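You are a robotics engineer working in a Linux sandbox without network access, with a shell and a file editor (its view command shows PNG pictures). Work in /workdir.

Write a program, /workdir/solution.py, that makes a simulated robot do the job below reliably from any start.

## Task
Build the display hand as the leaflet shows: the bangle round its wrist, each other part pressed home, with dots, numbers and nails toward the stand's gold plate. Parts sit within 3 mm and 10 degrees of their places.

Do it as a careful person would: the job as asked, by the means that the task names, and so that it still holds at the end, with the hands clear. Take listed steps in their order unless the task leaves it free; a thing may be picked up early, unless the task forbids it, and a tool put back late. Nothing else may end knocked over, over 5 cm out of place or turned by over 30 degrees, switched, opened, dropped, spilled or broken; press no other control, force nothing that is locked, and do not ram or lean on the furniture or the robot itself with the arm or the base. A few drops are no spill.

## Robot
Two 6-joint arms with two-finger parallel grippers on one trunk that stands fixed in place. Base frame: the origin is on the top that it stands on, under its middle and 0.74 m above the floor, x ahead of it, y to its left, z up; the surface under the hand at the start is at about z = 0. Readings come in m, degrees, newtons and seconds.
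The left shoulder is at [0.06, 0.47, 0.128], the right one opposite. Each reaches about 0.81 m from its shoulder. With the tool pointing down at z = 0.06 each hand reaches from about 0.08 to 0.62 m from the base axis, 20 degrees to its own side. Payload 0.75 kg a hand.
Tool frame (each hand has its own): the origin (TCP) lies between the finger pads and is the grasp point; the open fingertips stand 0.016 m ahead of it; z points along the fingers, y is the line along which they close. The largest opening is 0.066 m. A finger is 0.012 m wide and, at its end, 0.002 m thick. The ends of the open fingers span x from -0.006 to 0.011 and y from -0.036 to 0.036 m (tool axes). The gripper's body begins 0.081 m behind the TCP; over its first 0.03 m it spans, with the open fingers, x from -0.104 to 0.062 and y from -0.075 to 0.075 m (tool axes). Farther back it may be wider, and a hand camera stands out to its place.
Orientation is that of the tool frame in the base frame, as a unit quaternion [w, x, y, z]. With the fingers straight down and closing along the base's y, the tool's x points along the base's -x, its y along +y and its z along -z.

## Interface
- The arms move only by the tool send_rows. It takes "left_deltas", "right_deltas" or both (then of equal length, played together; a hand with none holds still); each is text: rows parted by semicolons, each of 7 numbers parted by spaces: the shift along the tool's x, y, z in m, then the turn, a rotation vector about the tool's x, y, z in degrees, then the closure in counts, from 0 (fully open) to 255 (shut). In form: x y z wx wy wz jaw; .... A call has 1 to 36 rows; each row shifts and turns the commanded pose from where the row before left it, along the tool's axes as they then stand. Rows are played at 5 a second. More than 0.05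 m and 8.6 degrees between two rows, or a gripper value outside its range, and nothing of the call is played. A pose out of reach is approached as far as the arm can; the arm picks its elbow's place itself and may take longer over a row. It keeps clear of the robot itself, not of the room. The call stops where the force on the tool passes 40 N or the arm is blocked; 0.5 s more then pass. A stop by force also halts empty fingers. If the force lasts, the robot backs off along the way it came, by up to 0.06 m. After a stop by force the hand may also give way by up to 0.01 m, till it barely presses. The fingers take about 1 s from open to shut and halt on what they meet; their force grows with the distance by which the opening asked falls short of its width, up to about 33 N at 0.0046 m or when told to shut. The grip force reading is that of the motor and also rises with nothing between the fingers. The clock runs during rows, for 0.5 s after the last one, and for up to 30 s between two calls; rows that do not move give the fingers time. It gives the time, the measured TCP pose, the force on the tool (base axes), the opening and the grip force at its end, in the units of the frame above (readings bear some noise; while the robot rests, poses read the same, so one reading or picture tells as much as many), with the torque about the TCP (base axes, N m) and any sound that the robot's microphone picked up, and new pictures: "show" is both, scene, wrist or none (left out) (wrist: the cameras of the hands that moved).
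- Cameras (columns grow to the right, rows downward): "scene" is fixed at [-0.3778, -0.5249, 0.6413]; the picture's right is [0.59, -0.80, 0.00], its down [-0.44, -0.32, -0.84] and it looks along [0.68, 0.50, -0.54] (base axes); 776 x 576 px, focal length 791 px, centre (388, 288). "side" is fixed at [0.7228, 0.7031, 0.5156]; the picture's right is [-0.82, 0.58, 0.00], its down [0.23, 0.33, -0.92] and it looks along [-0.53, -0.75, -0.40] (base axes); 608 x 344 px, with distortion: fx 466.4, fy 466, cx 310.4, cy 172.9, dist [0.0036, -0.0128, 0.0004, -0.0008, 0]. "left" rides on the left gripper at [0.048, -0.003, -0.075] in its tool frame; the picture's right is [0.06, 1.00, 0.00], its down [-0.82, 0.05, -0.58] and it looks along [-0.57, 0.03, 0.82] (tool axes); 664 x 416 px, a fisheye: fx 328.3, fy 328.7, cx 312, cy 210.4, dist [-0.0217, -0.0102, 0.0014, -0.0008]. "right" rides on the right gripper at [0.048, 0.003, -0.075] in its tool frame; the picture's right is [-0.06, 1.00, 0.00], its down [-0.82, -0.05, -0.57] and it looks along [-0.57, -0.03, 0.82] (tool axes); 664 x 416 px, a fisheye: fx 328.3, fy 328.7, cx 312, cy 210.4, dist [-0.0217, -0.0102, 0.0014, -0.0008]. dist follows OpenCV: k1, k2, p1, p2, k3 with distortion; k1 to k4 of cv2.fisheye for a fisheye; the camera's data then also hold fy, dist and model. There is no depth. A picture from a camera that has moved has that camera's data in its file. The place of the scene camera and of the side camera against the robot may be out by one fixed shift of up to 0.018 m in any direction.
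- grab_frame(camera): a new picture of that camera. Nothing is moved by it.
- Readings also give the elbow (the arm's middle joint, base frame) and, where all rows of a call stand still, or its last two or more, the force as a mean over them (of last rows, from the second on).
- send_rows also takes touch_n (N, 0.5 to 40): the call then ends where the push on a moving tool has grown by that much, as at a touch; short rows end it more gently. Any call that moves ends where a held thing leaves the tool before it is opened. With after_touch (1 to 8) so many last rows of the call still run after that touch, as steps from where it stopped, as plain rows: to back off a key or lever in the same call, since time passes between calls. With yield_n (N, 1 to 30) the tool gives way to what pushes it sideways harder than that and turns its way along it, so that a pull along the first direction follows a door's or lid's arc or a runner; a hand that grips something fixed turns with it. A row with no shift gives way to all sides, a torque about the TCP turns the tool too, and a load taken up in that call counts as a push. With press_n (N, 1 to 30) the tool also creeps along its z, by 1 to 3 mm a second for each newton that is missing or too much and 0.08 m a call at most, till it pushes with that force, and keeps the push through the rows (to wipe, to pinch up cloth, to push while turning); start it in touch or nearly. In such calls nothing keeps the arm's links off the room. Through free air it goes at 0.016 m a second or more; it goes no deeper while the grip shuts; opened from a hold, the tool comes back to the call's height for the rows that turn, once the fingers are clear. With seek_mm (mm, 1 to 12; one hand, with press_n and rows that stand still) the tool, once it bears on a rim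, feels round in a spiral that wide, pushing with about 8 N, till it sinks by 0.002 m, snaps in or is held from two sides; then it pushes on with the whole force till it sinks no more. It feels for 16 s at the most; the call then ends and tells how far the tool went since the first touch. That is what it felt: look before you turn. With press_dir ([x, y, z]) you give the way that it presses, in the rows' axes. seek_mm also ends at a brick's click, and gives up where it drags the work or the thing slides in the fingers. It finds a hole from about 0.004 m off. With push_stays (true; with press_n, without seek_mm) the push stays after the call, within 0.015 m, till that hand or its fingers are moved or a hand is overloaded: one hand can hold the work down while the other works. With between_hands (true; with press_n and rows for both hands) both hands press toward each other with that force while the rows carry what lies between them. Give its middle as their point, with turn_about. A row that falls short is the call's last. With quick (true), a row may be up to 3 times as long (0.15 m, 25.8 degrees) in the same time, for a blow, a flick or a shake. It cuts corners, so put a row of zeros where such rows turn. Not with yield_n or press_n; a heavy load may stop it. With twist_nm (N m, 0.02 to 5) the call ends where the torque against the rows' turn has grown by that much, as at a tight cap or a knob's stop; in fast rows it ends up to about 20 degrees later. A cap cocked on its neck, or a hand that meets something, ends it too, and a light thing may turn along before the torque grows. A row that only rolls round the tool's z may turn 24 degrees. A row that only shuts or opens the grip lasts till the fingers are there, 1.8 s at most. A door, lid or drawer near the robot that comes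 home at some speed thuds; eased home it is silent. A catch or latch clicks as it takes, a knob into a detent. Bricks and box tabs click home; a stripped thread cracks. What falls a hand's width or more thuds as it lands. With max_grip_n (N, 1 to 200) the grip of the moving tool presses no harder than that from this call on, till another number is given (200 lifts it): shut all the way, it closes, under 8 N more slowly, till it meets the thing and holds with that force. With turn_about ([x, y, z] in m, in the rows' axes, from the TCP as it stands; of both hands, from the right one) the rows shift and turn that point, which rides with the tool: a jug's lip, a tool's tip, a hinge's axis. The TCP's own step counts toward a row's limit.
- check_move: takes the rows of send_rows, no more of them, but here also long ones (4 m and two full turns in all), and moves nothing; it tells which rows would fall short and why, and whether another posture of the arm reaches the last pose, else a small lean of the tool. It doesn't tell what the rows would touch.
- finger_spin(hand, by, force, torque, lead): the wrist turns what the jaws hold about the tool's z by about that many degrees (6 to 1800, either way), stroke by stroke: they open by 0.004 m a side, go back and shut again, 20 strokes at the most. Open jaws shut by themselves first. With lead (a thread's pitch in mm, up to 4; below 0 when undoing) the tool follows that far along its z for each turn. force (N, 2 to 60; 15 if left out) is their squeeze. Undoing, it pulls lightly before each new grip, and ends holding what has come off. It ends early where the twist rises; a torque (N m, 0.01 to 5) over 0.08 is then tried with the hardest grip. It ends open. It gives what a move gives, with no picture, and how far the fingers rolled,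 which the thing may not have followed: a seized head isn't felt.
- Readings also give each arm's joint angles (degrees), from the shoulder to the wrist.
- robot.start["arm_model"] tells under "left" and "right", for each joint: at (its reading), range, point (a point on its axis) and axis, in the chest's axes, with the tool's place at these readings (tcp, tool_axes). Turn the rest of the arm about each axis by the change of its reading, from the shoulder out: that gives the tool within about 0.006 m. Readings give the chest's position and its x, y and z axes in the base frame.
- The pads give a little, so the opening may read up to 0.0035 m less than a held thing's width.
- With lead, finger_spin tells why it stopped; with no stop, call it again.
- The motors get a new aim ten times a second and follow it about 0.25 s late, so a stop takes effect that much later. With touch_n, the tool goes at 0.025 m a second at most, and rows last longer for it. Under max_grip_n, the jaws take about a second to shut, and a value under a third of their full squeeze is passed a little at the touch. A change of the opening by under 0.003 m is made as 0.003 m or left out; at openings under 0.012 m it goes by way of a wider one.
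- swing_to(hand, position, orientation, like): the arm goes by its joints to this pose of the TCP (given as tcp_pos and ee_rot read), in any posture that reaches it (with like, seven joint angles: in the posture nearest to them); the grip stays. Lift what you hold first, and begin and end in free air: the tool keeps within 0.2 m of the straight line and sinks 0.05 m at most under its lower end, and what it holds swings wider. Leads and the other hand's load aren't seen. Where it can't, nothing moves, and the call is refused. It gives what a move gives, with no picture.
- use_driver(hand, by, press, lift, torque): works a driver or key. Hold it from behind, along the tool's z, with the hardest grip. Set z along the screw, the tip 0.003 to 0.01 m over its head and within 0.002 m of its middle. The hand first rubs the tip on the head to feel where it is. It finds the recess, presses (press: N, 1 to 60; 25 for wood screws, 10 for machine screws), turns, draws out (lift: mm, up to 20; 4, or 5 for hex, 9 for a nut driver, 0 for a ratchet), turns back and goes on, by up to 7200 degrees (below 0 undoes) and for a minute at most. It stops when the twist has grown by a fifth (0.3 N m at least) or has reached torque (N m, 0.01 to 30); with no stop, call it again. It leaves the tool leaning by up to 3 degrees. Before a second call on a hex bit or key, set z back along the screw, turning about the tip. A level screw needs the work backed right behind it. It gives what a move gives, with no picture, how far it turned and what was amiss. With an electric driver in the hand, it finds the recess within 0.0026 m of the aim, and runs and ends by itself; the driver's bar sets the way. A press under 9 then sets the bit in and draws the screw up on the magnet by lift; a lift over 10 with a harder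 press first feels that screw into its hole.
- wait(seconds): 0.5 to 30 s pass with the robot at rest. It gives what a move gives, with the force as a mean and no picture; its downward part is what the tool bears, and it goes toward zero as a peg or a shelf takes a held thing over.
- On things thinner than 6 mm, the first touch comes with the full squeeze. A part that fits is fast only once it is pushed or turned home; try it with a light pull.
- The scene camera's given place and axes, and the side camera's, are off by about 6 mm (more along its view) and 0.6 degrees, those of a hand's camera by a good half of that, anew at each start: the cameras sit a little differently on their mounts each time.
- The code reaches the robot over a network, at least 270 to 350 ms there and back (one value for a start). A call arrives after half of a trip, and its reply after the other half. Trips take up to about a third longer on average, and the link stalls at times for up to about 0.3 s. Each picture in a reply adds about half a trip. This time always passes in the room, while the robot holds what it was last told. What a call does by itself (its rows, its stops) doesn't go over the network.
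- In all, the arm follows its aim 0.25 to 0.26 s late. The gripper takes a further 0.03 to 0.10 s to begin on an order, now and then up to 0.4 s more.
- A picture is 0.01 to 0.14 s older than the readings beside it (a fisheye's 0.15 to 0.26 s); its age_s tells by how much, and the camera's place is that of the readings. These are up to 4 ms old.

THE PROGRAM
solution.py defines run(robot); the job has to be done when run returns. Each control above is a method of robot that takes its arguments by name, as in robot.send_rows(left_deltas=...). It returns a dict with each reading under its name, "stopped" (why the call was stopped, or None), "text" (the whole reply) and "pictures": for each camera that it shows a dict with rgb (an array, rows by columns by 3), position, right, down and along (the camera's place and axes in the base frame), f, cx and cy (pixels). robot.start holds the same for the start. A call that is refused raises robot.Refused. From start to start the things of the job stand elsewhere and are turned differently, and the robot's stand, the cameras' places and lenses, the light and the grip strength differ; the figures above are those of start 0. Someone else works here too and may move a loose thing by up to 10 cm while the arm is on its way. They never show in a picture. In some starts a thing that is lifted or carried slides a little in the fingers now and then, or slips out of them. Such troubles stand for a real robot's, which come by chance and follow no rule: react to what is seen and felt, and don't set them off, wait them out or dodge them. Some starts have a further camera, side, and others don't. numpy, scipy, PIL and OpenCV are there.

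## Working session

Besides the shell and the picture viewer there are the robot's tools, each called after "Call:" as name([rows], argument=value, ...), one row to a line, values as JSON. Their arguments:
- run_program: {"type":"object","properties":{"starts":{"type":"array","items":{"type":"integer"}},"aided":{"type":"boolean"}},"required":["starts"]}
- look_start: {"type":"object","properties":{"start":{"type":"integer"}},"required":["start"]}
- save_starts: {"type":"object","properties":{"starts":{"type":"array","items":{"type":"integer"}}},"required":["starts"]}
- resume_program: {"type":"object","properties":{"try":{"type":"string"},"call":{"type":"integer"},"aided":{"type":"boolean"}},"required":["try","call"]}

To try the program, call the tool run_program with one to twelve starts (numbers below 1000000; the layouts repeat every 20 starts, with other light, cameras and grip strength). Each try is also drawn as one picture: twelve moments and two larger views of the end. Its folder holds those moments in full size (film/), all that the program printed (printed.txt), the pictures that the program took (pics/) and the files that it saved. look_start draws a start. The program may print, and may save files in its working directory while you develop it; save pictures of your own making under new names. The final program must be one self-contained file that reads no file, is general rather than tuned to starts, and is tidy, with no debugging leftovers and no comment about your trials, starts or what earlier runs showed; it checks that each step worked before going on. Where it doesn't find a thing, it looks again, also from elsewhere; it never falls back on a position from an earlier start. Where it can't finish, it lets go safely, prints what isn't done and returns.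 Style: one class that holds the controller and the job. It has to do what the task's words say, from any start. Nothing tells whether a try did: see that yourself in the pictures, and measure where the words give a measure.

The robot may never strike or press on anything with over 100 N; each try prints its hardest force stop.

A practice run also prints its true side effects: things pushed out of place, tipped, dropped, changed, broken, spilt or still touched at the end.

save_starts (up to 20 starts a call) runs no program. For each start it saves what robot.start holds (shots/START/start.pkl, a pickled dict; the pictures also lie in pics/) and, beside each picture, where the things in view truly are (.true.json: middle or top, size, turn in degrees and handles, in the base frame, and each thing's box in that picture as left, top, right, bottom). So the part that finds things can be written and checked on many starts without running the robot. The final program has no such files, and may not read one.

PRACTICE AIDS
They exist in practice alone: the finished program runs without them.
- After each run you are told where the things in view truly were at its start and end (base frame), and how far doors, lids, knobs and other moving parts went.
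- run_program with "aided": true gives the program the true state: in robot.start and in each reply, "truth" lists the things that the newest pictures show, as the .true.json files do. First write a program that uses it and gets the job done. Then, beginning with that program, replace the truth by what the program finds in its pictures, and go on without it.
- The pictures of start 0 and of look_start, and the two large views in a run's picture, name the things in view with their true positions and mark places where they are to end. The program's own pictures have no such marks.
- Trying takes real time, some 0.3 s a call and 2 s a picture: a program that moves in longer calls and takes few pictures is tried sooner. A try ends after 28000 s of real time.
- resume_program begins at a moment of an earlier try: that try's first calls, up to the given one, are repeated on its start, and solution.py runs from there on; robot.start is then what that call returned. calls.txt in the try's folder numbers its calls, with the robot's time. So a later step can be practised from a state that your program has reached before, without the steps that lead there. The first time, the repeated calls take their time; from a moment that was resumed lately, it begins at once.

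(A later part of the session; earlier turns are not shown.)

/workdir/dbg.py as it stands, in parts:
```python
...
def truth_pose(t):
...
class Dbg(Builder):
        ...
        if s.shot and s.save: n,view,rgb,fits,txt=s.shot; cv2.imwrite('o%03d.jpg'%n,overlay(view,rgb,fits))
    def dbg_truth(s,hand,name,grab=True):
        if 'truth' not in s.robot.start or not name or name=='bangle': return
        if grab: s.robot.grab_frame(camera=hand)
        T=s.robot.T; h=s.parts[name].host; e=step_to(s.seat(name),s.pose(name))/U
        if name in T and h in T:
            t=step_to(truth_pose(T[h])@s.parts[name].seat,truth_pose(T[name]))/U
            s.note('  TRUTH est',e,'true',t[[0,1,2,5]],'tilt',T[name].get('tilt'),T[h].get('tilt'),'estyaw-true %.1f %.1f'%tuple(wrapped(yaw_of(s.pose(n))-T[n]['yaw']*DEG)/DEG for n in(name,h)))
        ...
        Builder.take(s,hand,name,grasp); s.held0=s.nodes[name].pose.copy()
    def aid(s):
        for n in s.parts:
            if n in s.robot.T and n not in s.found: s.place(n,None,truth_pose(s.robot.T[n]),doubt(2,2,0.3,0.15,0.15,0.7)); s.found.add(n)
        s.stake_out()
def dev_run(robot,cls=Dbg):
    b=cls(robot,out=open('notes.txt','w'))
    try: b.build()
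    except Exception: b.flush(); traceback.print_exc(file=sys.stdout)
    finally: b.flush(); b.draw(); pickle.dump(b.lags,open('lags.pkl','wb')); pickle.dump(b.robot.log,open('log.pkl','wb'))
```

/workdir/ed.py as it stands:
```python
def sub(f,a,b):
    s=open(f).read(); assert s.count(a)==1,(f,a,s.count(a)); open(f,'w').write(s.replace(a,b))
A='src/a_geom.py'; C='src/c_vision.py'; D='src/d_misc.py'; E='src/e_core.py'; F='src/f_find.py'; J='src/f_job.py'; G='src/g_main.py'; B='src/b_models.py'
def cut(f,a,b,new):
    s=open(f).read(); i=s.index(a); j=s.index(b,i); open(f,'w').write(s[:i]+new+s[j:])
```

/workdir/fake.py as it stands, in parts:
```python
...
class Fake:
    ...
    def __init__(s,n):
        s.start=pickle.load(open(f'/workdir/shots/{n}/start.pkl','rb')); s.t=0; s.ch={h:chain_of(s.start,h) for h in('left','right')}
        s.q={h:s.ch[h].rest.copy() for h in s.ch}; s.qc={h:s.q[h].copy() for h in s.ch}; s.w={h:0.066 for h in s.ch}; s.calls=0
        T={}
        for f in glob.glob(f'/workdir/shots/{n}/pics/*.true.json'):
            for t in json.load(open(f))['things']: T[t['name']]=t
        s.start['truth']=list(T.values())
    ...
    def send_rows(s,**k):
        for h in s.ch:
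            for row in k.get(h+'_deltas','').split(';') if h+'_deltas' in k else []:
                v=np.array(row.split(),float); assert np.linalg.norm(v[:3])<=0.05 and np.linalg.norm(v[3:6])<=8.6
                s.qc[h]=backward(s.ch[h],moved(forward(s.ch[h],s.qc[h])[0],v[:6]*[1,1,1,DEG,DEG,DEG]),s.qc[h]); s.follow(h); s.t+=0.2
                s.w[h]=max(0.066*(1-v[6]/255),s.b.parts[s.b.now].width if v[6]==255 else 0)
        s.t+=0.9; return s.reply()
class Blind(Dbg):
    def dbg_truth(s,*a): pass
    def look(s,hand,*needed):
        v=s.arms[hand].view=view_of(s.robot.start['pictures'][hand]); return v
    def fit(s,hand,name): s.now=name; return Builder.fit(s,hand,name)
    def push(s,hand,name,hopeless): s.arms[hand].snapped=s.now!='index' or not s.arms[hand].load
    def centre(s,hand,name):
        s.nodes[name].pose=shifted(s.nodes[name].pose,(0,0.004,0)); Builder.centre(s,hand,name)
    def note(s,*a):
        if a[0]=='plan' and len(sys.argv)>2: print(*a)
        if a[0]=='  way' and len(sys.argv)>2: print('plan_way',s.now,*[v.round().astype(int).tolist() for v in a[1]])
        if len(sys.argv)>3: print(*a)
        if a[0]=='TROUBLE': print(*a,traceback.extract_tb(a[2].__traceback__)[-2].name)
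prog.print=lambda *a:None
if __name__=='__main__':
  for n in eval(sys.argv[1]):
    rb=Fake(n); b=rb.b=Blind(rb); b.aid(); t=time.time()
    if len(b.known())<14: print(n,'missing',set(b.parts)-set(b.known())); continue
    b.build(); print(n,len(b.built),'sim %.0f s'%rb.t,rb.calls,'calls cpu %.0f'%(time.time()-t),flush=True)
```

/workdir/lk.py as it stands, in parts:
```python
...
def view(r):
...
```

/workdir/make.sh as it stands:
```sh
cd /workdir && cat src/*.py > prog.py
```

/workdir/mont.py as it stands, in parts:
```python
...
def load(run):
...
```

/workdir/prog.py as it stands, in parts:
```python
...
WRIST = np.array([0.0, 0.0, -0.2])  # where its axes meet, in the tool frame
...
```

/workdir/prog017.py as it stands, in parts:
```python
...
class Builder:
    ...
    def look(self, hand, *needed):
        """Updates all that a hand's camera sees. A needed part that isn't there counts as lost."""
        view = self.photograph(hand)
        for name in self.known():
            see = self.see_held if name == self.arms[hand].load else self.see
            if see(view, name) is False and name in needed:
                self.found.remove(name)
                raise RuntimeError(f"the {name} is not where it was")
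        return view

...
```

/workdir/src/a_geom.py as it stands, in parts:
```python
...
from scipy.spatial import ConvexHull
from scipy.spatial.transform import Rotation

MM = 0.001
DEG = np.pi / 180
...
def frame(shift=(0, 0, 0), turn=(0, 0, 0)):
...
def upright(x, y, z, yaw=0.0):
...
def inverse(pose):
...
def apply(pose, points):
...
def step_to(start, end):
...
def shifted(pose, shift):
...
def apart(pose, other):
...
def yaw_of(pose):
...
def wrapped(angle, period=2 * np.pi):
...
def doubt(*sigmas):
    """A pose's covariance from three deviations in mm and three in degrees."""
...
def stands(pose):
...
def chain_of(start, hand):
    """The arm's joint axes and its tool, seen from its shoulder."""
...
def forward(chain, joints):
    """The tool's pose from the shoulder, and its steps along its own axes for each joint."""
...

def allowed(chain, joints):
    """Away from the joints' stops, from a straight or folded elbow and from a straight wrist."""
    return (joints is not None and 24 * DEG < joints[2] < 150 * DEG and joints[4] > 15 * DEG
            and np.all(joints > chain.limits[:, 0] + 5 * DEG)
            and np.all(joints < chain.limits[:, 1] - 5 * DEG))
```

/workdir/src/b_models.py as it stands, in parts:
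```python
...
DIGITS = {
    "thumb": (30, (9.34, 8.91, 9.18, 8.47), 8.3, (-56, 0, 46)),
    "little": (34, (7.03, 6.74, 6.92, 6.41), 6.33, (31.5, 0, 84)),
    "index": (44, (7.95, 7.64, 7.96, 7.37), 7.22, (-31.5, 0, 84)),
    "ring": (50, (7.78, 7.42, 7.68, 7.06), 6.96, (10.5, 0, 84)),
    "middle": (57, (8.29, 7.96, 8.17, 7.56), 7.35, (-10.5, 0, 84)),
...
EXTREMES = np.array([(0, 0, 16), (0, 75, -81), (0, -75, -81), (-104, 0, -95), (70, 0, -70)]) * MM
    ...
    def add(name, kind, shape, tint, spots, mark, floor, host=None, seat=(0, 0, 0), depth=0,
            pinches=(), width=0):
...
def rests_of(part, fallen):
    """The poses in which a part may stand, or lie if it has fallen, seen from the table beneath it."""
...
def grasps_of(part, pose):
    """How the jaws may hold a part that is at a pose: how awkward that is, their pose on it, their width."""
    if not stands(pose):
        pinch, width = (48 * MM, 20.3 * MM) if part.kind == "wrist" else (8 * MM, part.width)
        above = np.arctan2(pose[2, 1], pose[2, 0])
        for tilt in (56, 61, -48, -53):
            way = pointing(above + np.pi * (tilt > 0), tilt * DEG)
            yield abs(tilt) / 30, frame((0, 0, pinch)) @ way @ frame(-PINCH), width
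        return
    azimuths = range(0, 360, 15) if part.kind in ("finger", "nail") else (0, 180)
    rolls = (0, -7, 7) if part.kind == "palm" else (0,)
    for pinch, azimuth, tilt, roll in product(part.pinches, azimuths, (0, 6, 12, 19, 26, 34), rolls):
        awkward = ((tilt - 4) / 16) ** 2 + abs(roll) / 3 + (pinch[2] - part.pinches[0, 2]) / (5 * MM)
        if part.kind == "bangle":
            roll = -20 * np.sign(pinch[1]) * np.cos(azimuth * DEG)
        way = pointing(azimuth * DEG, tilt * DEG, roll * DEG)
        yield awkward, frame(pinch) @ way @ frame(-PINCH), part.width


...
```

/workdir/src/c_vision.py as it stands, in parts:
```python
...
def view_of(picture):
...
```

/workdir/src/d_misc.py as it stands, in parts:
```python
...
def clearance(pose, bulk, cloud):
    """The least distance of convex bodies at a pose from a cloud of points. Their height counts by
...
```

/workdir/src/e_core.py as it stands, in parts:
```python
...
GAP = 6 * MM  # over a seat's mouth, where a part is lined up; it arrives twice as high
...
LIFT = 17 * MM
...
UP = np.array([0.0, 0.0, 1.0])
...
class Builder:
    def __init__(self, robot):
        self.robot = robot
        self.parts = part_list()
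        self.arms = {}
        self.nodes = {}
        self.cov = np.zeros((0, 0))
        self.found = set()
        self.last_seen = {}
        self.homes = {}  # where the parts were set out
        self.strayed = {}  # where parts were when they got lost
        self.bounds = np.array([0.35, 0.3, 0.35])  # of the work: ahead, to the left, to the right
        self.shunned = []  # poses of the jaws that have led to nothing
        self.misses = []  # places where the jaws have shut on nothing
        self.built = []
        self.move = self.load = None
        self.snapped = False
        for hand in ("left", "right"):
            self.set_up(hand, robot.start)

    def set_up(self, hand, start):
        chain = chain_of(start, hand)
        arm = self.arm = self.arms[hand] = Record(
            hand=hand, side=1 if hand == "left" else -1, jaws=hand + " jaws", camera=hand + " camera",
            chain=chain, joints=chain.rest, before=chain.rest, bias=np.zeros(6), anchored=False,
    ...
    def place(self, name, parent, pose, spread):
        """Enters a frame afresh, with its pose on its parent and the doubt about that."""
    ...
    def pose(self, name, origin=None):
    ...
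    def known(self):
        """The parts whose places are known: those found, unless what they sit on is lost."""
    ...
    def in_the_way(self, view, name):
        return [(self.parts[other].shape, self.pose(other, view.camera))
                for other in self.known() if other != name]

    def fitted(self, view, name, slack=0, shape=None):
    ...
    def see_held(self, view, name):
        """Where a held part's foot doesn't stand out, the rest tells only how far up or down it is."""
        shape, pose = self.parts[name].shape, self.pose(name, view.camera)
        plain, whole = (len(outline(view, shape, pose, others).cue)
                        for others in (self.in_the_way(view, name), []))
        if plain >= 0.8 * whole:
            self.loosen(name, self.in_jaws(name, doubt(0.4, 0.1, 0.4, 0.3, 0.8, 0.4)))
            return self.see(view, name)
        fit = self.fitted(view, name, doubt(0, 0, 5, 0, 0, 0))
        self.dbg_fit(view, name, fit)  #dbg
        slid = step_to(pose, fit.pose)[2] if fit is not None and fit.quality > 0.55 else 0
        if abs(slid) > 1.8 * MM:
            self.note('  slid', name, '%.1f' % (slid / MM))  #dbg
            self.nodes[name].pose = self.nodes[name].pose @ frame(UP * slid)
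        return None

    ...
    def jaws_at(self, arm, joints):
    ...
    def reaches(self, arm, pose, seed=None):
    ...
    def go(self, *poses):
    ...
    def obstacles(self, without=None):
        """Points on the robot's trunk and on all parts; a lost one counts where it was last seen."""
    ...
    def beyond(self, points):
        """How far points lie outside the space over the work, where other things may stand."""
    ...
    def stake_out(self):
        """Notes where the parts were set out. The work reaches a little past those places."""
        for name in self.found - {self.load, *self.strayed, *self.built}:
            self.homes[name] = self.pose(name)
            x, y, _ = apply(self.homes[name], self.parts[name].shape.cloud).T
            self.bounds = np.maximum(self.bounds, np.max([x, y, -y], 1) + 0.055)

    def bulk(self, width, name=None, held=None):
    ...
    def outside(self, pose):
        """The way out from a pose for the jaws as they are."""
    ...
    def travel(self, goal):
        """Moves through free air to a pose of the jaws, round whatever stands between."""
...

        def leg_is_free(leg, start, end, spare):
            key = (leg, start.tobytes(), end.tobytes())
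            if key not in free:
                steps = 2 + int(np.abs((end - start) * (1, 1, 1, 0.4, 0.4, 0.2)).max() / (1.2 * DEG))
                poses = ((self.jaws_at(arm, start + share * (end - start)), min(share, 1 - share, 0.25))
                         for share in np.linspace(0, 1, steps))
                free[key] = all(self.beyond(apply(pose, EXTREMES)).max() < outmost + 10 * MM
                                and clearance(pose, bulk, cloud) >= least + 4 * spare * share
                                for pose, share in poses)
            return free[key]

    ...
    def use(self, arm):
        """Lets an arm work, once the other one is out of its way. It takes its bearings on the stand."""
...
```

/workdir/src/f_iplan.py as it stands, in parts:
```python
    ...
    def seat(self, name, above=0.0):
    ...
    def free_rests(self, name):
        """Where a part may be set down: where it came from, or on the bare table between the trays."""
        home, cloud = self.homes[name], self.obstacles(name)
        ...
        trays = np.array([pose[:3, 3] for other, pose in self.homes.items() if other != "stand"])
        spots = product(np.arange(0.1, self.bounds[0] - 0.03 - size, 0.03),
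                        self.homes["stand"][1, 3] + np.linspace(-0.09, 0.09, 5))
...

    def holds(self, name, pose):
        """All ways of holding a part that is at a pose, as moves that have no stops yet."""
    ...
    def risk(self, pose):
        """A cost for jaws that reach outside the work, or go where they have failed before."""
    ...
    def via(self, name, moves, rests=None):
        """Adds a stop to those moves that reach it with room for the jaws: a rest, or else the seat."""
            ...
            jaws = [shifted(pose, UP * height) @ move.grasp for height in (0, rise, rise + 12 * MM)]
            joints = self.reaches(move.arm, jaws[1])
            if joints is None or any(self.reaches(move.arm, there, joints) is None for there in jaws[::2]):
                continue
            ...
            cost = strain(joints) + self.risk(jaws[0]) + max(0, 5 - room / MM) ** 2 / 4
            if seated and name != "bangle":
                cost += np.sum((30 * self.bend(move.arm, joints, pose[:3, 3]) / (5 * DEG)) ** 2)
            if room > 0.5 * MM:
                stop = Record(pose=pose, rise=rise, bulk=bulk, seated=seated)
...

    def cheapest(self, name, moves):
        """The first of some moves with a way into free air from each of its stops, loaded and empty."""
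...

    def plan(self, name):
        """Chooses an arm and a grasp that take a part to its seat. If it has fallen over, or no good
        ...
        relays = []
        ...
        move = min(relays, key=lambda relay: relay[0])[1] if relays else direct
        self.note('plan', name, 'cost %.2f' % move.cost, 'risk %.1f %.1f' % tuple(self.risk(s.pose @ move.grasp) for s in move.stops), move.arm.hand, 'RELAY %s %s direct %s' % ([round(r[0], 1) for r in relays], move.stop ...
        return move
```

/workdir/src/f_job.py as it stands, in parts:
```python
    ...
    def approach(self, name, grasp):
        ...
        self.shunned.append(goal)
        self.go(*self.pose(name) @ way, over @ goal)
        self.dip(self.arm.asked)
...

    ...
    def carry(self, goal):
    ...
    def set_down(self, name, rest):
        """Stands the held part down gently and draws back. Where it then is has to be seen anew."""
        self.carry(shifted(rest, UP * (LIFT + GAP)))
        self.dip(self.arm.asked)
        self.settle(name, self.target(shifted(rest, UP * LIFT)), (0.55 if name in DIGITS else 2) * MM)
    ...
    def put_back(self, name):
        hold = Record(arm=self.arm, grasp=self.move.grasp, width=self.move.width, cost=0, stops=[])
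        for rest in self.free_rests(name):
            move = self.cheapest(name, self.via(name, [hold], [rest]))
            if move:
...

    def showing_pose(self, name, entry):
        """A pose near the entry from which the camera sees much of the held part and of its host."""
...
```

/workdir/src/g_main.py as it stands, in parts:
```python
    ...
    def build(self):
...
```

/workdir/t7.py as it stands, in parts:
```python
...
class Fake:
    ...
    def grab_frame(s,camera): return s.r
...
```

```bash
cd /workdir && cat > e7.py <<'EOF'
from ed import *
s=open(A).read()
s+='''def strain(joints):
    """A cost for postures that come near those limits."""
    _, _, elbow, forearm, _, roll = joints / DEG
    return (max(0, 50 - elbow) ** 2 / 150 + max(0, elbow - 130) ** 2 / 200
            + (forearm / 75) ** 2 + (roll / 220) ** 2)


'''
open(A,'w').write(s)
sub(E,'''        for name in self.found - {self.load, *self.strayed, *self.built}:
            self.homes[name] = self.pose(name)
            x, y, _ = apply(self.homes[name], self.parts[name].shape.cloud).T
            self.bounds = np.maximum(self.bounds, np.max([x, y, -y], 1) + 0.055)
''','''        for name in self.known():
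            if self.nodes[name].parent is None and name not in self.strayed:
                self.homes[name] = self.pose(name)
                x, y, _ = apply(self.homes[name], self.parts[name].shape.cloud).T
                self.bounds = np.maximum(self.bounds, np.max([x, y, -y], 1) + 0.055)
''')
sub(E,'''        return [(self.parts[other].shape, self.pose(other, view.camera))
                for other in self.known() if other != name]
''','''        others = set(self.known() + self.built * (name == "stand")) - {name}
        return [(self.parts[other].shape, self.pose(other, view.camera)) for other in others]
''')
cut(E,"        slid = step_to(pose, fit.pose)[2] if fit","    def look(",'''        if fit is None or fit.quality <= 0.55:
            return None if fit is None or fit.count < 30 else False
        slid = step_to(pose, fit.pose)[2]
        if abs(slid) > 1.8 * MM:
            self.note('  slid', name, '%.1f' % (slid / MM))  #dbg
            self.nodes[name].pose = self.nodes[name].pose @ frame(UP * slid)
        return True

''')
cut('dbg.py',"    def dbg_truth(s,hand","    def aid(s):",'''    def dbg_truth(s,name,grab=True):
        if 'truth' not in s.robot.start or not name or name=='bangle': return
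        if grab: s.robot.grab_frame(camera=s.arm.hand)
        T=s.robot.T; h=s.parts[name].host; e=step_to(s.seat(name),s.pose(name))/U
        if name in T and h in T:
            t=step_to(truth_pose(T[h])@s.parts[name].seat,truth_pose(T[name]))/U
            s.note('  TRUTH est',e,'true',t[[0,1,2,5]],'tilt',T[name].get('tilt'),T[h].get('tilt'),'estyaw-true %.1f %.1f'%tuple(wrapped(yaw_of(s.pose(n))-T[n]['yaw']*DEG)/DEG for n in(name,h)))
    def check_hold(s):
        r=Builder.check_hold(s); s.note('  held',step_to(s.held0,s.nodes[s.load].pose)/U,'' if r else 'ASKEW'); s.dbg_truth(s.load,False); return r
    def dbg_lag(s,run):
        a=s.arm; s.lags.append((a.hand,a.joints/DEG,run/DEG,(a.asked-a.joints)/DEG,a.rising/DEG,a.falling/DEG,s.load))
    def take(s,name,grasp):
        Builder.take(s,name,grasp); s.held0=s.nodes[name].pose.copy()
''')
cut('fake.py',"class Blind(Dbg):","    def note(s,*a):",'''class Blind(Dbg):
    def dbg_truth(s,*a): pass
    def look(s,*needed):
        s.arm.view=view_of(s.robot.start['pictures'][s.arm.hand]); return []
    def advance(s,name,attempt):
        s.now=name
        if name=='thumb' and not attempt: s.use(s.arms['right'])
        if name=='wrist' and not attempt: s.use(s.arms['left'])
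        if name in FALL and not attempt:
            p=s.pose(name); rs=[r for r in rests_of(s.parts[name],True) if not stands(r)]; rng=np.random.default_rng(s.robot.n)
            cl=s.obstacles(name)
            while True:
                q=shifted(rs[rng.integers(len(rs))],(rng.uniform(.14,.38),rng.uniform(-.3,.3),0))
                if np.linalg.norm(cl[:,:2]-apply(q,(0,0,.025))[:2],axis=1).min()>0.05: break
            s.place(name,None,q,doubt(1,1,1,1,1,1)); s.strayed[name]=p; print('fell',name,q[:3,3].round(2),'%.0f'%(np.arctan2(q[1,2],q[0,2])/DEG))
        return Builder.advance(s,name,attempt)
    def locate(s,name):
        if name not in s.found:
            p=s.last_seen[name]; s.place(name,None,upright(*p[:2,3],0.002,yaw_of(p)),doubt(1,1,1,1,1,1)); s.found.add(name)
        return True
    def push(s,name,goal,hopeless): s.snapped=s.now not in('index','ring nail') or s.robot.tamped
    def tamp(s,name):
        s.robot.tamped=True
        try: Builder.tamp(s,name)
        finally: s.robot.tamped=False
    def centre(s,name):
        s.nodes[name].pose=shifted(s.nodes[name].pose,(0,0.004,0)); Builder.centre(s,name)
''')
sub('fake.py',"s.t=0; s.ch=","s.t=0; s.n=n; s.tamped=False; s.ch=")
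sub('fake.py',"s.b.parts[s.b.now].width if","s.b.move.width if")
sub('fake.py',"class Blind(Dbg):","FALL=os.environ.get('FALL','').split(',')\nclass Blind(Dbg):")
EOF
python3 e7.py && sh make.sh && time python3 fake.py '[12]' v 2>&1 | grep -v plan_way | cut -c1-150
```

```text
plan wrist cost 0.68 risk 0.0 0.0 left  at [ 2.   0.  58.5] z [ 0.  0. -1.] y [0. 1. 0.] q [63.8 25.6 83.3  0.  71.2 47.8]
plan bangle cost 2.26 risk 0.0 0.0 left  at [ 0.6 38.3 20.1] z [ 0.1 -0.3 -0.9] y [ 0.   0.9 -0.3] q [ 55.4  15.1 111.2  18.8  37.7  27.1]
plan palm cost 0.73 risk 0.0 0.0 left  at [ 2.  0. 85.] z [ 0.  0. -1.] y [0. 1. 0.] q [63.8 22.5 75.2  0.  82.4 47.8]
plan thumb cost 4.20 risk 0.0 0.0 right  at [-0.7 -0.2 34.1] z [ 0.2  0.1 -1. ] y [-0.3  1.   0. ] q [ 78.6  43.6  40.7 -11.8  93.4  78.7]
plan little cost 2.69 risk 0.0 0.0 right  at [-0.  -2.3 37.9] z [ 0.   0.3 -0.9] y [-1.  0.  0.] q [ 64.4  29.3  59.1   3.2  72.9 -10.1]
plan index cost 1.99 risk 0.0 0.0 right  at [-0.  -0.7 48.1] z [ 0.   0.2 -1. ] y [-1.  0.  0.] q [71.8 34.9 46.4  0.5 86.8 -2.3]
Traceback (most recent call last):
  File "/workdir/fake.py", line 67, in <module>
    b.build(); print(n,len(b.built),'sim %.0f s'%rb.t,rb.calls,'calls cpu %.0f'%(time.time()-t),flush=True)
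    ~~~~~~~^^
  File "/workdir/prog.py", line 1856, in build
    if not self.persist(name, partial(self.advance, name)):
           ~~~~~~~~~~~~^^^^^^^^^^^^^^^^^^^^^^^^^^^^^^^^^^^
  File "/workdir/prog.py", line 1846, in persist
    if step(attempt):
       ~~~~^^^^^^^^^
  File "/workdir/fake.py", line 45, in advance
    return Builder.advance(s,name,attempt)
           ~~~~~~~~~~~~~~~^^^^^^^^^^^^^^^^
  File "/workdir/prog.py", line 1822, in advance
    self.release(name)
    ~~~~~~~~~~~~^^^^^^
  File "/workdir/prog.py", line 1736, in release
    self.grip(max(part.width + 2 * (SPARE[part.kind][1] + np.array([0, 1, 2, 3.5]) * MM),
    ~~~~~~~~~^^^^^^^^^^^^^^^^^^^^^^^^^^^^^^^^^^^^^^^^^^^^^^^^^^^^^^^^^^^^^^^^^^^^^^^^^^^^
  File "/workdir/prog.py", line 1135, in grip
    self.send([arm.asked])
    ~~~~~~~~~^^^^^^^^^^^^^
  File "/workdir/prog.py", line 1016, in send
    self.take_in(reply)
    ~~~~~~~~~~~~^^^^^^^
  File "/workdir/prog.py", line 960, in take_in
    self.snapped |= "snap" in (reply.get("heard") or "")
TypeError: unsupported operand type(s) for |=: 'function' and 'bool'
real	0m17.819s
user	0m18.155s
sys	0m0.176s
```

```bash
cd /workdir && sed -i 's/s\.robot\.tamped/s.tamped/g; s/s\.robot\.n)/s.robot.robot.n)/; s/^class Blind(Dbg):/class Blind(Dbg):\n    tamped=False/' fake.py && time python3 fake.py '[12]' v 2>&1 | grep -v plan_way | tail -n +7 | cut -c1-170
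```

```text
plan ring cost 2.11 risk 0.0 0.0 right  at [-0.  -2.3 53.9] z [ 0.   0.3 -0.9] y [-1.  0.  0.] q [66.8 28.7 57.   2.4 75.5 -7.5]
plan middle cost 5.80 risk 0.0 0.0 right  at [-1.7 -1.7 60.9] z [ 0.2  0.2 -0.9] y [-0.7  0.7  0. ] q [ 74.6  33.2  48.  -13.5  85.4  45.1]
plan thumb nail cost 6.42 risk 0.0 0.0 right  at [-0.6 -0.4 19.6] z [ 0.2  0.1 -1. ] y [-0.5  0.9  0. ] q [ 78.3  40.5  43.4 -10.8  90.8  63.6]
plan little nail cost 10.11 risk 0.0 0.0 right  at [ 1.7 -1.7 19.4] z [-0.2  0.2 -0.9] y [-0.7 -0.7  0. ] q [ 59.7  38.4  40.4  16.2  91.2 -57.5]
plan index nail cost 8.36 risk 0.0 0.0 right  at [-1.7 -1.7 19.4] z [ 0.2  0.2 -0.9] y [-0.7  0.7  0. ] q [ 77.   33.6  46.9 -14.   86.7  47.2]
plan ring nail cost 8.49 risk 0.0 0.0 right  at [-0.  -2.3 19.4] z [ 0.   0.3 -0.9] y [-1.  0.  0.] q [66.8 29.1 53.3  2.4 78.7 -7.3]
plan middle nail cost 7.00 risk 0.0 0.0 left  at [-2.3  0.  19.4] z [ 0.3  0.  -0.9] y [0. 1. 0.] q [ 72.   11.4  79.1 -15.9  79.   57.5]
plan middle nail cost 6.00 risk 0.0 0.0 left  at [-2.3  0.  19.4] z [ 0.3  0.  -0.9] y [0. 1. 0.] q [ 72.   11.4  79.1 -15.9  79.   57.5]
12 13 sim 850 s 409 calls cpu 46
real	0m46.699s
user	0m47.173s
sys	0m0.160s
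```

```bash
cd /workdir && sh fk.sh; grep -h -B0 'RELAY' v/f1.txt v/f2.txt | cut -c1-130; grep -hE '^plan .*nail.* left|^plan (thumb|little|index|ring|middle) .* left|^plan (wrist|bangle|palm).* right' v/f1.txt v/f2.txt | cut -c1-60
```

```text
0:13/860 1:13/863 2:13/850 3:13/843 4:13/942 5:13/933 6:13/809 7:13/897 8:13/837 9:13/986 10:13/874 11:13/902 12:13/850 13:13/893 14:13/848 15:13/872 16:13/860 17:13/828 18:13/883 19:13/923 

wrist 1.0/2.8 r0.0; bangle 2.7/4.5 r0.0; palm 1.1/4.9 r0.0; thumb 0.9/4.2 r0.0; little 0.8/4.1 r0.0; index 0.8/2.0 r0.0; ring 0.8/2.6 r0.0; middle 0.9/5.8 r0.0; thumb nail 2.2/6.4 r0.0; little nail 2.6/10.1 r0.0; index nail 3.3/8.4 r0.4; ring nail 2.2/9.8 r0.0; middle nail 2.6/9.9 r0.0
plan little nail cost 3.57 risk 0.0 0.0 right RELAY [np.float64(14.3), np.float64(8.5), np.float64(10.1), np.float64(8.6)] [220.  
--
plan thumb nail cost 3.29 risk 0.0 0.0 right RELAY [np.float64(8.4), np.float64(8.5), np.float64(9.0), np.float64(8.6)] [100.  -75
plan little nail cost 3.61 risk 0.0 0.0 left  at [-1.9  0.5 
plan little nail cost 2.61 risk 0.0 0.0 left  at [-1.9  0.5 
plan middle nail cost 7.00 risk 0.0 0.0 left  at [-2.3  0.  
plan middle nail cost 6.00 risk 0.0 0.0 left  at [-2.3  0.  
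plan thumb nail cost 3.80 risk 0.0 0.0 left  at [ 2.   0.  1
plan thumb nail cost 2.80 risk 0.0 0.0 left  at [ 2.   0.  1
```

```bash
cd /workdir && sed -i "s/\[round(r\[0\], 1) for r in relays\]/np.array([r[0] for r in relays])/" src/f_iplan.py && sh make.sh; cat v/f1.txt v/f2.txt | grep -E 'RELAY|sim' | grep -A1 RELAY | sed 's/np.float64//g' | cut -c1-140; (FALL='wrist,thumb nail,ring nail' timeout 500 python3 fake.py 'range(0,3)' v > v/f1.txt 2>&1 &  FALL='wrist,thumb nail,middle nail' timeout 500 python3 fake.py 'range(10,13)' v > v/f2.txt 2>&1; wait); cat v/f1.txt v/f2.txt | grep -E 'fell|RELAY|sim|TROUBLE|Error' | cut -c1-130 | uniq -c
```

```text
plan little nail cost 3.57 risk 0.0 0.0 right RELAY [(14.3), (8.5), (10.1), (8.6)] [220.  -44.6   0. ] direct 12.6 at [-1.9 -0.5 19.5] z [-0
9 13 sim 986 s 446 calls cpu 76
--
plan thumb nail cost 3.29 risk 0.0 0.0 right RELAY [(8.4), (8.5), (9.0), (8.6)] [100.  -75.8   0. ] direct 18.3 at [-1.9  0.5 19.5] z [-0.  
19 13 sim 923 s 440 calls cpu 66
      1 fell wrist [0.1 0.2 0. ] 130
     12 TROUBLE wrist no grasp reaches both the part and its seat pick
      1 0 0 sim 48 s 30 calls cpu 55
      1 fell wrist [ 0.4 -0.1  0. ] 90
      1 plan wrist cost 2.21 risk 0.0 0.0 left RELAY [4.  3.4 3.1 3.8] [236.  187.    8.4] direct None at [ 0.  11.  55.2] z [-0.  -0.7 -0
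      1 fell thumb nail [ 0.4 -0.2  0. ] 70
      1 plan thumb nail cost 5.23 risk 0.9 0.0 right RELAY [10.6  7.9  9.8 10.4] [ 232.6 -213.9    5.7] direct None at [-9.1  3.3 16.9] z 
      1 fell ring nail [ 0.4 -0.2  0. ] 70
      1 plan ring nail cost 6.00 risk 0.9 0.0 right RELAY [8.  8.2 8.  8.2] [ 240.6 -249.9    5.4] direct None at [-9.1  3.3 16.9] z [ 0.8
      1 1 13 sim 1058 s 492 calls cpu 81
      1 fell wrist [0.2 0.2 0. ] -150
      1 plan wrist cost 2.62 risk 0.0 0.0 left RELAY [6.2 3.4 3.4 5.5] [280.   47.9   4.4] direct None at [ 0.  11.  55.2] z [-0.  -0.7 -0
      1 fell thumb nail [0.2 0.2 0. ] -150
      1 plan thumb nail cost 4.63 risk 0.0 0.0 right RELAY [6.6 7.4 6.8 7. ] [ 189.6 -205.     5.7] direct None at [ 0.  11.  15.2] z [-0.
      1 TROUBLE thumb nail no free way approach
      1 plan thumb nail cost 4.63 risk 0.0 0.0 right RELAY [6.6 7.4 6.8 7. ] [ 189.6 -205.     5.7] direct None at [ 0.  11.  15.2] z [-0.
      1 TROUBLE thumb nail no free way approach
      1 plan thumb nail cost 4.63 risk 0.0 0.0 right RELAY [6.6 7.4 6.8 7. ] [ 189.6 -205.     5.7] direct None at [ 0.  11.  15.2] z [-0.
      1 TROUBLE thumb nail no free way approach
      1 plan thumb nail cost 4.63 risk 0.0 0.0 right RELAY [6.6 7.4 6.8 7. ] [ 189.6 -205.     5.7] direct None at [ 0.  11.  15.2] z [-0.
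      1 TROUBLE thumb nail no free way approach
      1 plan thumb nail cost 4.63 risk 0.0 0.0 right RELAY [6.6 7.4 6.8 7. ] [ 189.6 -205.     5.7] direct None at [ 0.  11.  15.2] z [-0.
      1 TROUBLE thumb nail no free way approach
      1 plan thumb nail cost 4.63 risk 0.0 0.0 right RELAY [6.6 7.4 6.8 7. ] [ 189.6 -205.     5.7] direct None at [ 0.  11.  15.2] z [-0.
      1 TROUBLE thumb nail no free way approach
      1 plan thumb nail cost 4.63 risk 0.0 0.0 right RELAY [6.6 7.4 6.8 7. ] [ 189.6 -205.     5.7] direct None at [ 0.  11.  15.2] z [-0.
      1 TROUBLE thumb nail no free way approach
      1 plan thumb nail cost 4.63 risk 0.0 0.0 right RELAY [6.6 7.4 6.8 7. ] [ 189.6 -205.     5.7] direct None at [ 0.  11.  15.2] z [-0.
      1 TROUBLE thumb nail no free way approach
      1 plan thumb nail cost 4.63 risk 0.0 0.0 right RELAY [6.6 7.4 6.8 7. ] [ 189.6 -205.     5.7] direct None at [ 0.  11.  15.2] z [-0.
      1 TROUBLE thumb nail no free way approach
      1 plan thumb nail cost 4.63 risk 0.0 0.0 right RELAY [6.6 7.4 6.8 7. ] [ 189.6 -205.     5.7] direct None at [ 0.  11.  15.2] z [-0.
      1 TROUBLE thumb nail no free way approach
      1 plan thumb nail cost 4.63 risk 0.0 0.0 right RELAY [6.6 7.4 6.8 7. ] [ 189.6 -205.     5.7] direct None at [ 0.  11.  15.2] z [-0.
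      1 TROUBLE thumb nail no free way approach
      1 plan thumb nail cost 4.63 risk 0.0 0.0 right RELAY [6.6 7.4 6.8 7. ] [ 189.6 -205.     5.7] direct None at [ 0.  11.  15.2] z [-0.
      1 TROUBLE thumb nail no free way approach
      1 2 8 sim 634 s 310 calls cpu 178
      1 fell wrist [0.2 0.2 0. ] 170
      1 plan wrist cost 3.32 risk 0.0 0.0 left RELAY [4.3 4.3 4.3 4.2] [100.   81.9   4.4] direct None at [ 0.  11.  55.2] z [-0.  -0.7 -0
      1 fell thumb nail [0.2 0.2 0. ] 170
      1 plan thumb nail cost 8.16 risk 0.0 0.0 left RELAY [12.2] [100.   81.9   1.7] direct None at [-0.  -9.7 16.9] z [ 0.   0.8 -0.6] y 
      1 plan thumb nail cost 7.07 risk 0.0 0.0 left RELAY [12.2 12.1 12.5 12.5] [100.   81.9   1.7] direct None at [-0.  -9.7 16.9] z [ 0.
      1 fell middle nail [0.2 0.2 0. ] 170
      1 plan middle nail cost 6.64 risk 0.0 0.0 left RELAY [ 9.8 10.2 11.1 13.9] [ 221.6 -166.9    5.5] direct None at [-0.  -9.7 16.9] z 
      1 plan middle nail cost 5.64 risk 0.0 0.0 left RELAY [ 9.8 10.2 11.1 13.9] [ 221.6 -166.9    5.5] direct None at [-0.  -9.7 16.9] z 
      1 10 13 sim 1085 s 498 calls cpu 135
      1 fell wrist [ 0.1 -0.2  0. ] -50
      1 plan wrist cost 4.56 risk 0.0 0.0 right RELAY [6.2 6.2 6.4 6.5] [ 100.  -147.6    4.4] direct None at [ 0.  11.  55.2] z [-0.  -0.
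      1 plan wrist cost 3.56 risk 0.0 0.0 right RELAY [4.2 4.2 4.4 4.5] [ 100.  -147.6    4.4] direct None at [ 0.  11.  55.2] z [-0.  -0.
      1 fell thumb nail [ 0.1 -0.2  0. ] -50
      1 plan thumb nail cost 6.02 risk 0.0 0.0 right RELAY [7.8 8.7 8.2 9.2] [ 279.6 -262.9    5.7] direct None at [10.3  3.8 15.2] z [-0.
      1 fell middle nail [ 0.1 -0.2  0. ] -50
      1 plan middle nail cost 6.05 risk 0.0 0.0 right RELAY [7.8 7.9 7.9 8.1] [ 274.6 -226.9    5.5] direct None at [10.3  3.8 15.2] z [-0
      1 11 13 sim 1066 s 493 calls cpu 79
      1 fell wrist [0.4 0.2 0. ] -10
      1 plan wrist cost 12.85 risk 10.2 0.0 left RELAY [13.6 13.6 13.5 13.5] [100.   96.9   4.4] direct None at [ 0.  11.6 54.2] z [-0.  -
      1 fell thumb nail [ 0.4 -0.2  0. ] 130
      1 plan thumb nail cost 7.65 risk 0.0 0.0 left RELAY [16.9 12.8 16.9 12.7] [100.  141.9   1.7] direct None at [ 0.  11.  15.2] z [-0.
      1 plan thumb nail cost 6.65 risk 0.0 0.0 left RELAY [14.9 10.8 14.9 10.7] [100.  141.9   1.7] direct None at [ 0.  11.  15.2] z [-0.
     12 TROUBLE thumb nail no free way carry
      2 TROUBLE clearing away no free way carry
      1 12 8 sim 731 s 357 calls cpu 68
```

View /workdir/start0/pics/000_scene.png

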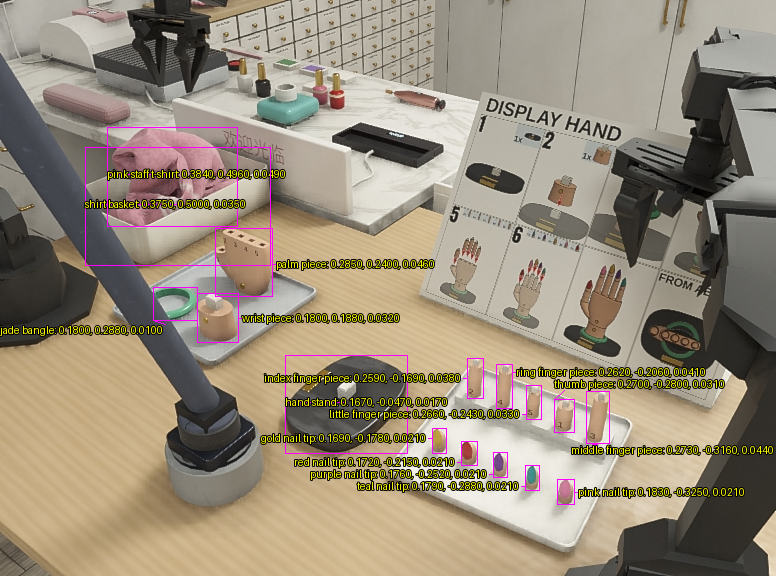

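```bash
cd /workdir && python3 -c "
from dbg import *
st=pickle.load(open('shots/0/start.pkl','rb'))
np.set_printoptions(precision=3)
for h in 'left','right':
    c=chain_of(st,h); t,r=forward(c,c.rest); print(c.points[[2,3,4]],c.axes[3],apply(t,WRIST))
"
```

```text
[[0.039 0.    0.303]
 [0.239 0.001 0.311]
 [0.339 0.001 0.314]] [-0.999 -0.003 -0.037] [0.339 0.001 0.315]
[[-0.036 -0.017  0.303]
 [ 0.144  0.069  0.313]
 [ 0.234  0.111  0.318]] [0.902 0.429 0.05 ] [0.234 0.111 0.318]
```

```bash
cd /workdir && cat > e8.py <<'EOF'
from ed import *
sub(A,"def allowed(chain, joints):",'''def forearm_clears(chain, joints, cloud):
    tool, rates = forward(chain, joints)
    length = rates[3:, 3] * (chain.axes[3] @ (chain.points[2] - chain.points[4]))
    points = apply(chain.shoulder @ tool, WRIST + np.outer(np.linspace(0, 1, 8), length))
    return cdist(points, cloud).min() > 55 * MM


def allowed(chain, joints):''')
sub(A,"from scipy.spatial.transform","from scipy.spatial.distance import cdist\nfrom scipy.spatial.transform")
cut(E,"                poses = ((self.jaws_at(arm, start + share","            return free[key]",'''                free[key] = all(passes(start + share * (end - start), 4 * spare * min(share, 1 - share, 0.25))
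                                for share in np.linspace(0, 1, steps))
''')
sub(E,"        def leg_is_free(leg",'''        def passes(joints, spare):
            pose = self.jaws_at(arm, joints)
            return (self.beyond(apply(pose, EXTREMES)).max() < outmost + 10 * MM
                    and clearance(pose, bulk, cloud) >= least + spare and forearm_clears(arm.chain, joints, cloud))

        def leg_is_free(leg''')
P='src/f_iplan.py'
sub(P,'''            joints = self.reaches(move.arm, jaws[1])
''','''            joints = self.reaches(move.arm, jaws[1]) if pose[1, 3] * move.arm.side > -0.17 else None
''')
sub(P,'''            if seated and name != "bangle":
''','''            if not seated:
                cost += 1.5 * (apart(pose, self.homes[name]) > 20 * MM)
            elif name != "bangle":
''')
sub(P,"            if room > 0.5 * MM:","            if room > 0.5 * MM and forearm_clears(move.arm.chain, joints, cloud):")
sub(P,"np.arange(0.1, self.bounds[0]","np.arange(0.12, self.bounds[0]")
cut(J,"        self.snapped = False\n        way = inverse","        self.go(*self.pose(name) @ way",'''        self.snapped = False
        self.shunned.append(self.pose(name) @ grasp)
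        way = inverse(self.pose(name)) @ self.outside(over @ self.pose(name) @ grasp)[::-1]
        self.travel(self.pose(name) @ way[0])
        self.look(name)
        self.stake_out()
        goal = self.pose(name) @ grasp
''')
sub(J,'''        self.carry(shifted(rest, UP * (LIFT + GAP)))
''','''        self.shunned.append(rest @ self.move.grasp)
        self.carry(shifted(rest, UP * (LIFT + GAP)))
        self.shunned.pop()
''')
cut(J,"        for rest in self.free_rests(name):\n            move","    def showing_pose",'''        move = self.cheapest(name, self.via(name, [hold], self.free_rests(name)))
        if move is None:
            raise RuntimeError("there is no place to set it down")
        self.set_down(name, move.stops[0].pose)

''')
EOF
python3 e8.py && sh make.sh;  (FALL='wrist,thumb nail,ring nail' timeout 550 python3 fake.py 'range(2,7)' v > v/f1.txt 2>&1 &  FALL='wrist,thumb nail,middle nail' timeout 550 python3 fake.py 'range(12,17)' v > v/f2.txt 2>&1; wait); cat v/f1.txt v/f2.txt | grep -E 'fell|sim|TROUBLE|Error' | cut -c1-130 | uniq -c
```

```text
      1 fell wrist [0.2 0.2 0. ] -150
      1 fell thumb nail [0.2 0.2 0. ] -150
      1 fell ring nail [0.2 0.2 0. ] -150
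      1 2 13 sim 1062 s 500 calls cpu 122
      1 fell wrist [0.2 0.2 0. ] -170
      1 fell thumb nail [0.2 0.2 0. ] -170
      1 fell ring nail [0.2 0.2 0. ] -170
     12 TROUBLE ring nail no grasp reaches both the part and its seat pick
      1 3 11 sim 881 s 420 calls cpu 218
      1 fell wrist [0.2 0.1 0. ] -130
     12 TROUBLE wrist no grasp reaches both the part and its seat pick
      1 4 0 sim 45 s 30 calls cpu 84
      1 fell wrist [ 0.2 -0.3  0. ] -170
     12 TROUBLE wrist no grasp reaches both the part and its seat pick
      1 5 0 sim 46 s 30 calls cpu 87
      1 fell wrist [0.4 0.2 0. ] -10
      1 fell thumb nail [ 0.4 -0.2  0. ] 130
      1 fell middle nail [ 0.4 -0.2  0. ] 130
      1 TROUBLE middle nail no free way carry
      1 12 13 sim 1054 s 500 calls cpu 125
      1 fell wrist [0.4 0.3 0. ] -110
     12 TROUBLE wrist no grasp reaches both the part and its seat pick
      1 13 0 sim 49 s 30 calls cpu 76
      1 fell wrist [0.2 0.1 0. ] -50
      1 fell thumb nail [0.2 0.1 0. ] -50
     12 TROUBLE thumb nail no grasp reaches both the part and its seat pick
      1 14 8 sim 649 s 312 calls cpu 280
```

```bash
cd /workdir && cat > e9.py <<'EOF'
from ed import *
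P='src/f_iplan.py'
s=open(P).read(); i=s.index("    def plan(self, name):")
s=s[:i]+'''    def relay(self, name, poses, onward):
        """The best move that takes a part from one of its poses to where one of the onward moves begins."""
        relays = []
        for later in takewhile(lambda _: len(relays) < 4, onward[:60]):
            resting = self.via(name, self.holds(name, poses[0]), [later.stops[0].pose])
            move = self.cheapest(name, self.via(name, resting, poses)[:5])
            if move and self.cheapest(name, [later]):
                relays.append((move.cost + later.cost, move))
        if relays: self.note('plan RELAY', np.array([r[0] for r in relays]))  #dbg
        return min(relays, key=lambda relay: relay[0])[1] if relays else None

    def plan(self, name):
        """Chooses an arm and a grasp that take a part to its seat. If no good grasp reaches both, the
        move only takes it to a rest from which one does. A part that has fallen over is stood up
        first, or even laid elsewhere before that."""
        here, rests = self.pose(name), self.free_rests(name)
        turns = [here @ upright(0, 0, 0, turn * DEG) for turn in range(0, 360, 30 if name == "bangle" else 360)]
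        seating = self.via(name, self.holds(name, np.eye(4)))
        move = self.cheapest(name, self.via(name, seating, turns)) if stands(here) else None
        if name not in DIGITS:
            worth = move.cost - 6 if move else np.inf
            good = (hold for hold in seating if hold.cost < worth and self.cheapest(name, [hold]))
            onward = [later for later in self.via(name, list(islice(good, 6)), rests) if later.cost < worth]
            move = self.relay(name, turns, onward) or move
        if not move and not stands(here):
            slanting = [hold for hold in self.holds(name, here) if hold.grasp[2, 2] < -0.4]
            lying = [upright(*rest[:2, 3], 0, yaw_of(rest)) @ upright(*-here[:2, 3], 0) @ here for rest in rests]
            move = self.relay(name, turns, self.via(name, slanting, lying))
        if not move:
            raise RuntimeError("no grasp reaches both the part and its seat")
        self.note('plan', name, 'cost %.2f' % move.cost, 'risk %.1f %.1f' % tuple(self.risk(s.pose @ move.grasp) for s in move.stops), move.arm.hand, '' if move.stops[1].seated else 'TO %s up %.2f' % (move.stops[1].pose[:3, 3] / MM, move.stops[1].pose[2, 2]), 'at', move.grasp[:3, 3] / MM, 'z', move.grasp[:3, 2], 'y', move.grasp[:3, 1], 'q', self.reaches(move.arm, move.stops[1].pose @ move.grasp) / DEG)  #dbg
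        return move
'''
open(P,'w').write(s)
sub(B,"for tilt in (56, 61, -48, -53):","for tilt in (56, 61, 80, 100, -48, -53, -80, -100):")
sub('fake.py',"p=s.last_seen[name]; s.place(name,None,upright(*p[:2,3],0.002,yaw_of(p)),","p=s.last_seen[name]; s.place(name,None,upright(*p[:2,3],0.002,yaw_of(p)) if stands(p) else s.move.stops[1].pose,")
sub('dbg.py',"    try: b.build()","    b.note(os.getcwd())\n    try: b.build()")
EOF
python3 e9.py && sh make.sh;  (FALL='wrist,thumb nail,ring nail' timeout 550 python3 fake.py 'range(3,7)' v > v/f1.txt 2>&1 &  FALL='wrist,thumb nail,middle nail' timeout 550 python3 fake.py '[13,14,0]' v > v/f2.txt 2>&1; wait); cat v/f1.txt v/f2.txt | grep -E 'fell|sim|TROUBLE|Error|up -?0.0' | cut -c1-90 | uniq -c
```

```text
      1 fell wrist [0.2 0.2 0. ] -170
      1 fell thumb nail [0.2 0.2 0. ] -170
      1 fell ring nail [0.2 0.2 0. ] -170
      1 plan ring nail cost 9.55 risk 0.0 0.0 left TO [270.   72.9   9.1] up 0.00 at [-11.7   4.3 
      1 plan ring nail cost 8.55 risk 0.0 0.0 left TO [270.   72.9   9.1] up 0.00 at [-11.7   4.3 
      1 TROUBLE ring nail no free way approach
      1 TROUBLE ring nail no free way carry
      1 3 13 sim 1155 s 533 calls cpu 134
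      1 fell wrist [0.2 0.1 0. ] -130
      1 plan wrist cost 4.92 risk 0.0 0.0 left TO [288. 264.  23.] up 0.00 at [ 0.  13.1 47.7] z [
      1 fell thumb nail [0.3 0.3 0. ] 170
      1 plan thumb nail cost 8.56 risk 0.0 0.0 left TO [120.  -71.   10.4] up 0.00 at [ 0.  13.1  
      1 plan thumb nail cost 7.56 risk 0.0 0.0 left TO [420.   19.   10.4] up 0.00 at [ 0.  13.1  
     11 plan thumb nail cost 7.03 risk 0.0 0.0 left TO [420.   19.   10.4] up 0.00 at [ 0.  13.1  
      1 4 8 sim 1316 s 650 calls cpu 349
      1 fell wrist [0.4 0.3 0. ] -110
      1 plan wrist cost 7.77 risk 0.7 0.0 left TO [182. 194.  23.] up 0.00 at [ 0.  12.5 43.8] z [
      1 fell thumb nail [0.3 0.2 0. ] -130
      1 plan thumb nail cost 8.38 risk 0.0 0.0 left TO [210.  -88.5  10.4] up 0.00 at [ 0.  13.1  
      1 fell middle nail [0.3 0.2 0. ] -130
      1 plan middle nail cost 9.33 risk 0.0 0.0 left TO [240.  -88.5   9.4] up 0.00 at [ 0.  13.1 
      1 13 13 sim 1187 s 537 calls cpu 112
      1 fell wrist [0.2 0.1 0. ] -50
      1 fell thumb nail [0.2 0.1 0. ] -50
      1 plan thumb nail cost 9.59 risk 0.0 0.0 left TO [360.   82.1  10.4] up 0.00 at [-11.7   4.3
      1 plan thumb nail cost 8.31 risk 0.0 0.0 left TO [150.   82.1  10.4] up 0.00 at [-11.7   4.3
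      1 fell middle nail [0.2 0.1 0. ] -50
      1 plan middle nail cost 10.49 risk 0.0 0.0 left TO [360.   82.1   9.4] up 0.00 at [-11.7   4
      1 plan middle nail cost 9.20 risk 0.0 0.0 left TO [150.   82.1   9.4] up 0.00 at [-11.7   4.
      1 14 13 sim 1227 s 565 calls cpu 174
      1 fell wrist [0.1 0.2 0. ] 130
      1 fell thumb nail [0.1 0.2 0. ] 130
      1 plan thumb nail cost 8.40 risk 0.0 0.0 left TO [240.   42.1  10.4] up 0.00 at [12.4  4.5  
      1 plan thumb nail cost 7.98 risk 0.0 0.0 left TO [240.   42.1  10.4] up 0.00 at [11.7  4.3 1
      1 fell middle nail [ 0.2 -0.3  0. ] -150
      1 plan middle nail cost 7.34 risk 0.0 0.0 right TO [ 169.6 -177.9    9.4] up 0.00 at [11.7  
      1 0 13 sim 1229 s 560 calls cpu 121
```

```bash
cd /workdir && cat solution.py; cp prog.py prog018.py
```

```text
import sys; sys.path.insert(0,'/workdir')
from dbg import *
def run(robot): dev_run(robot)
```

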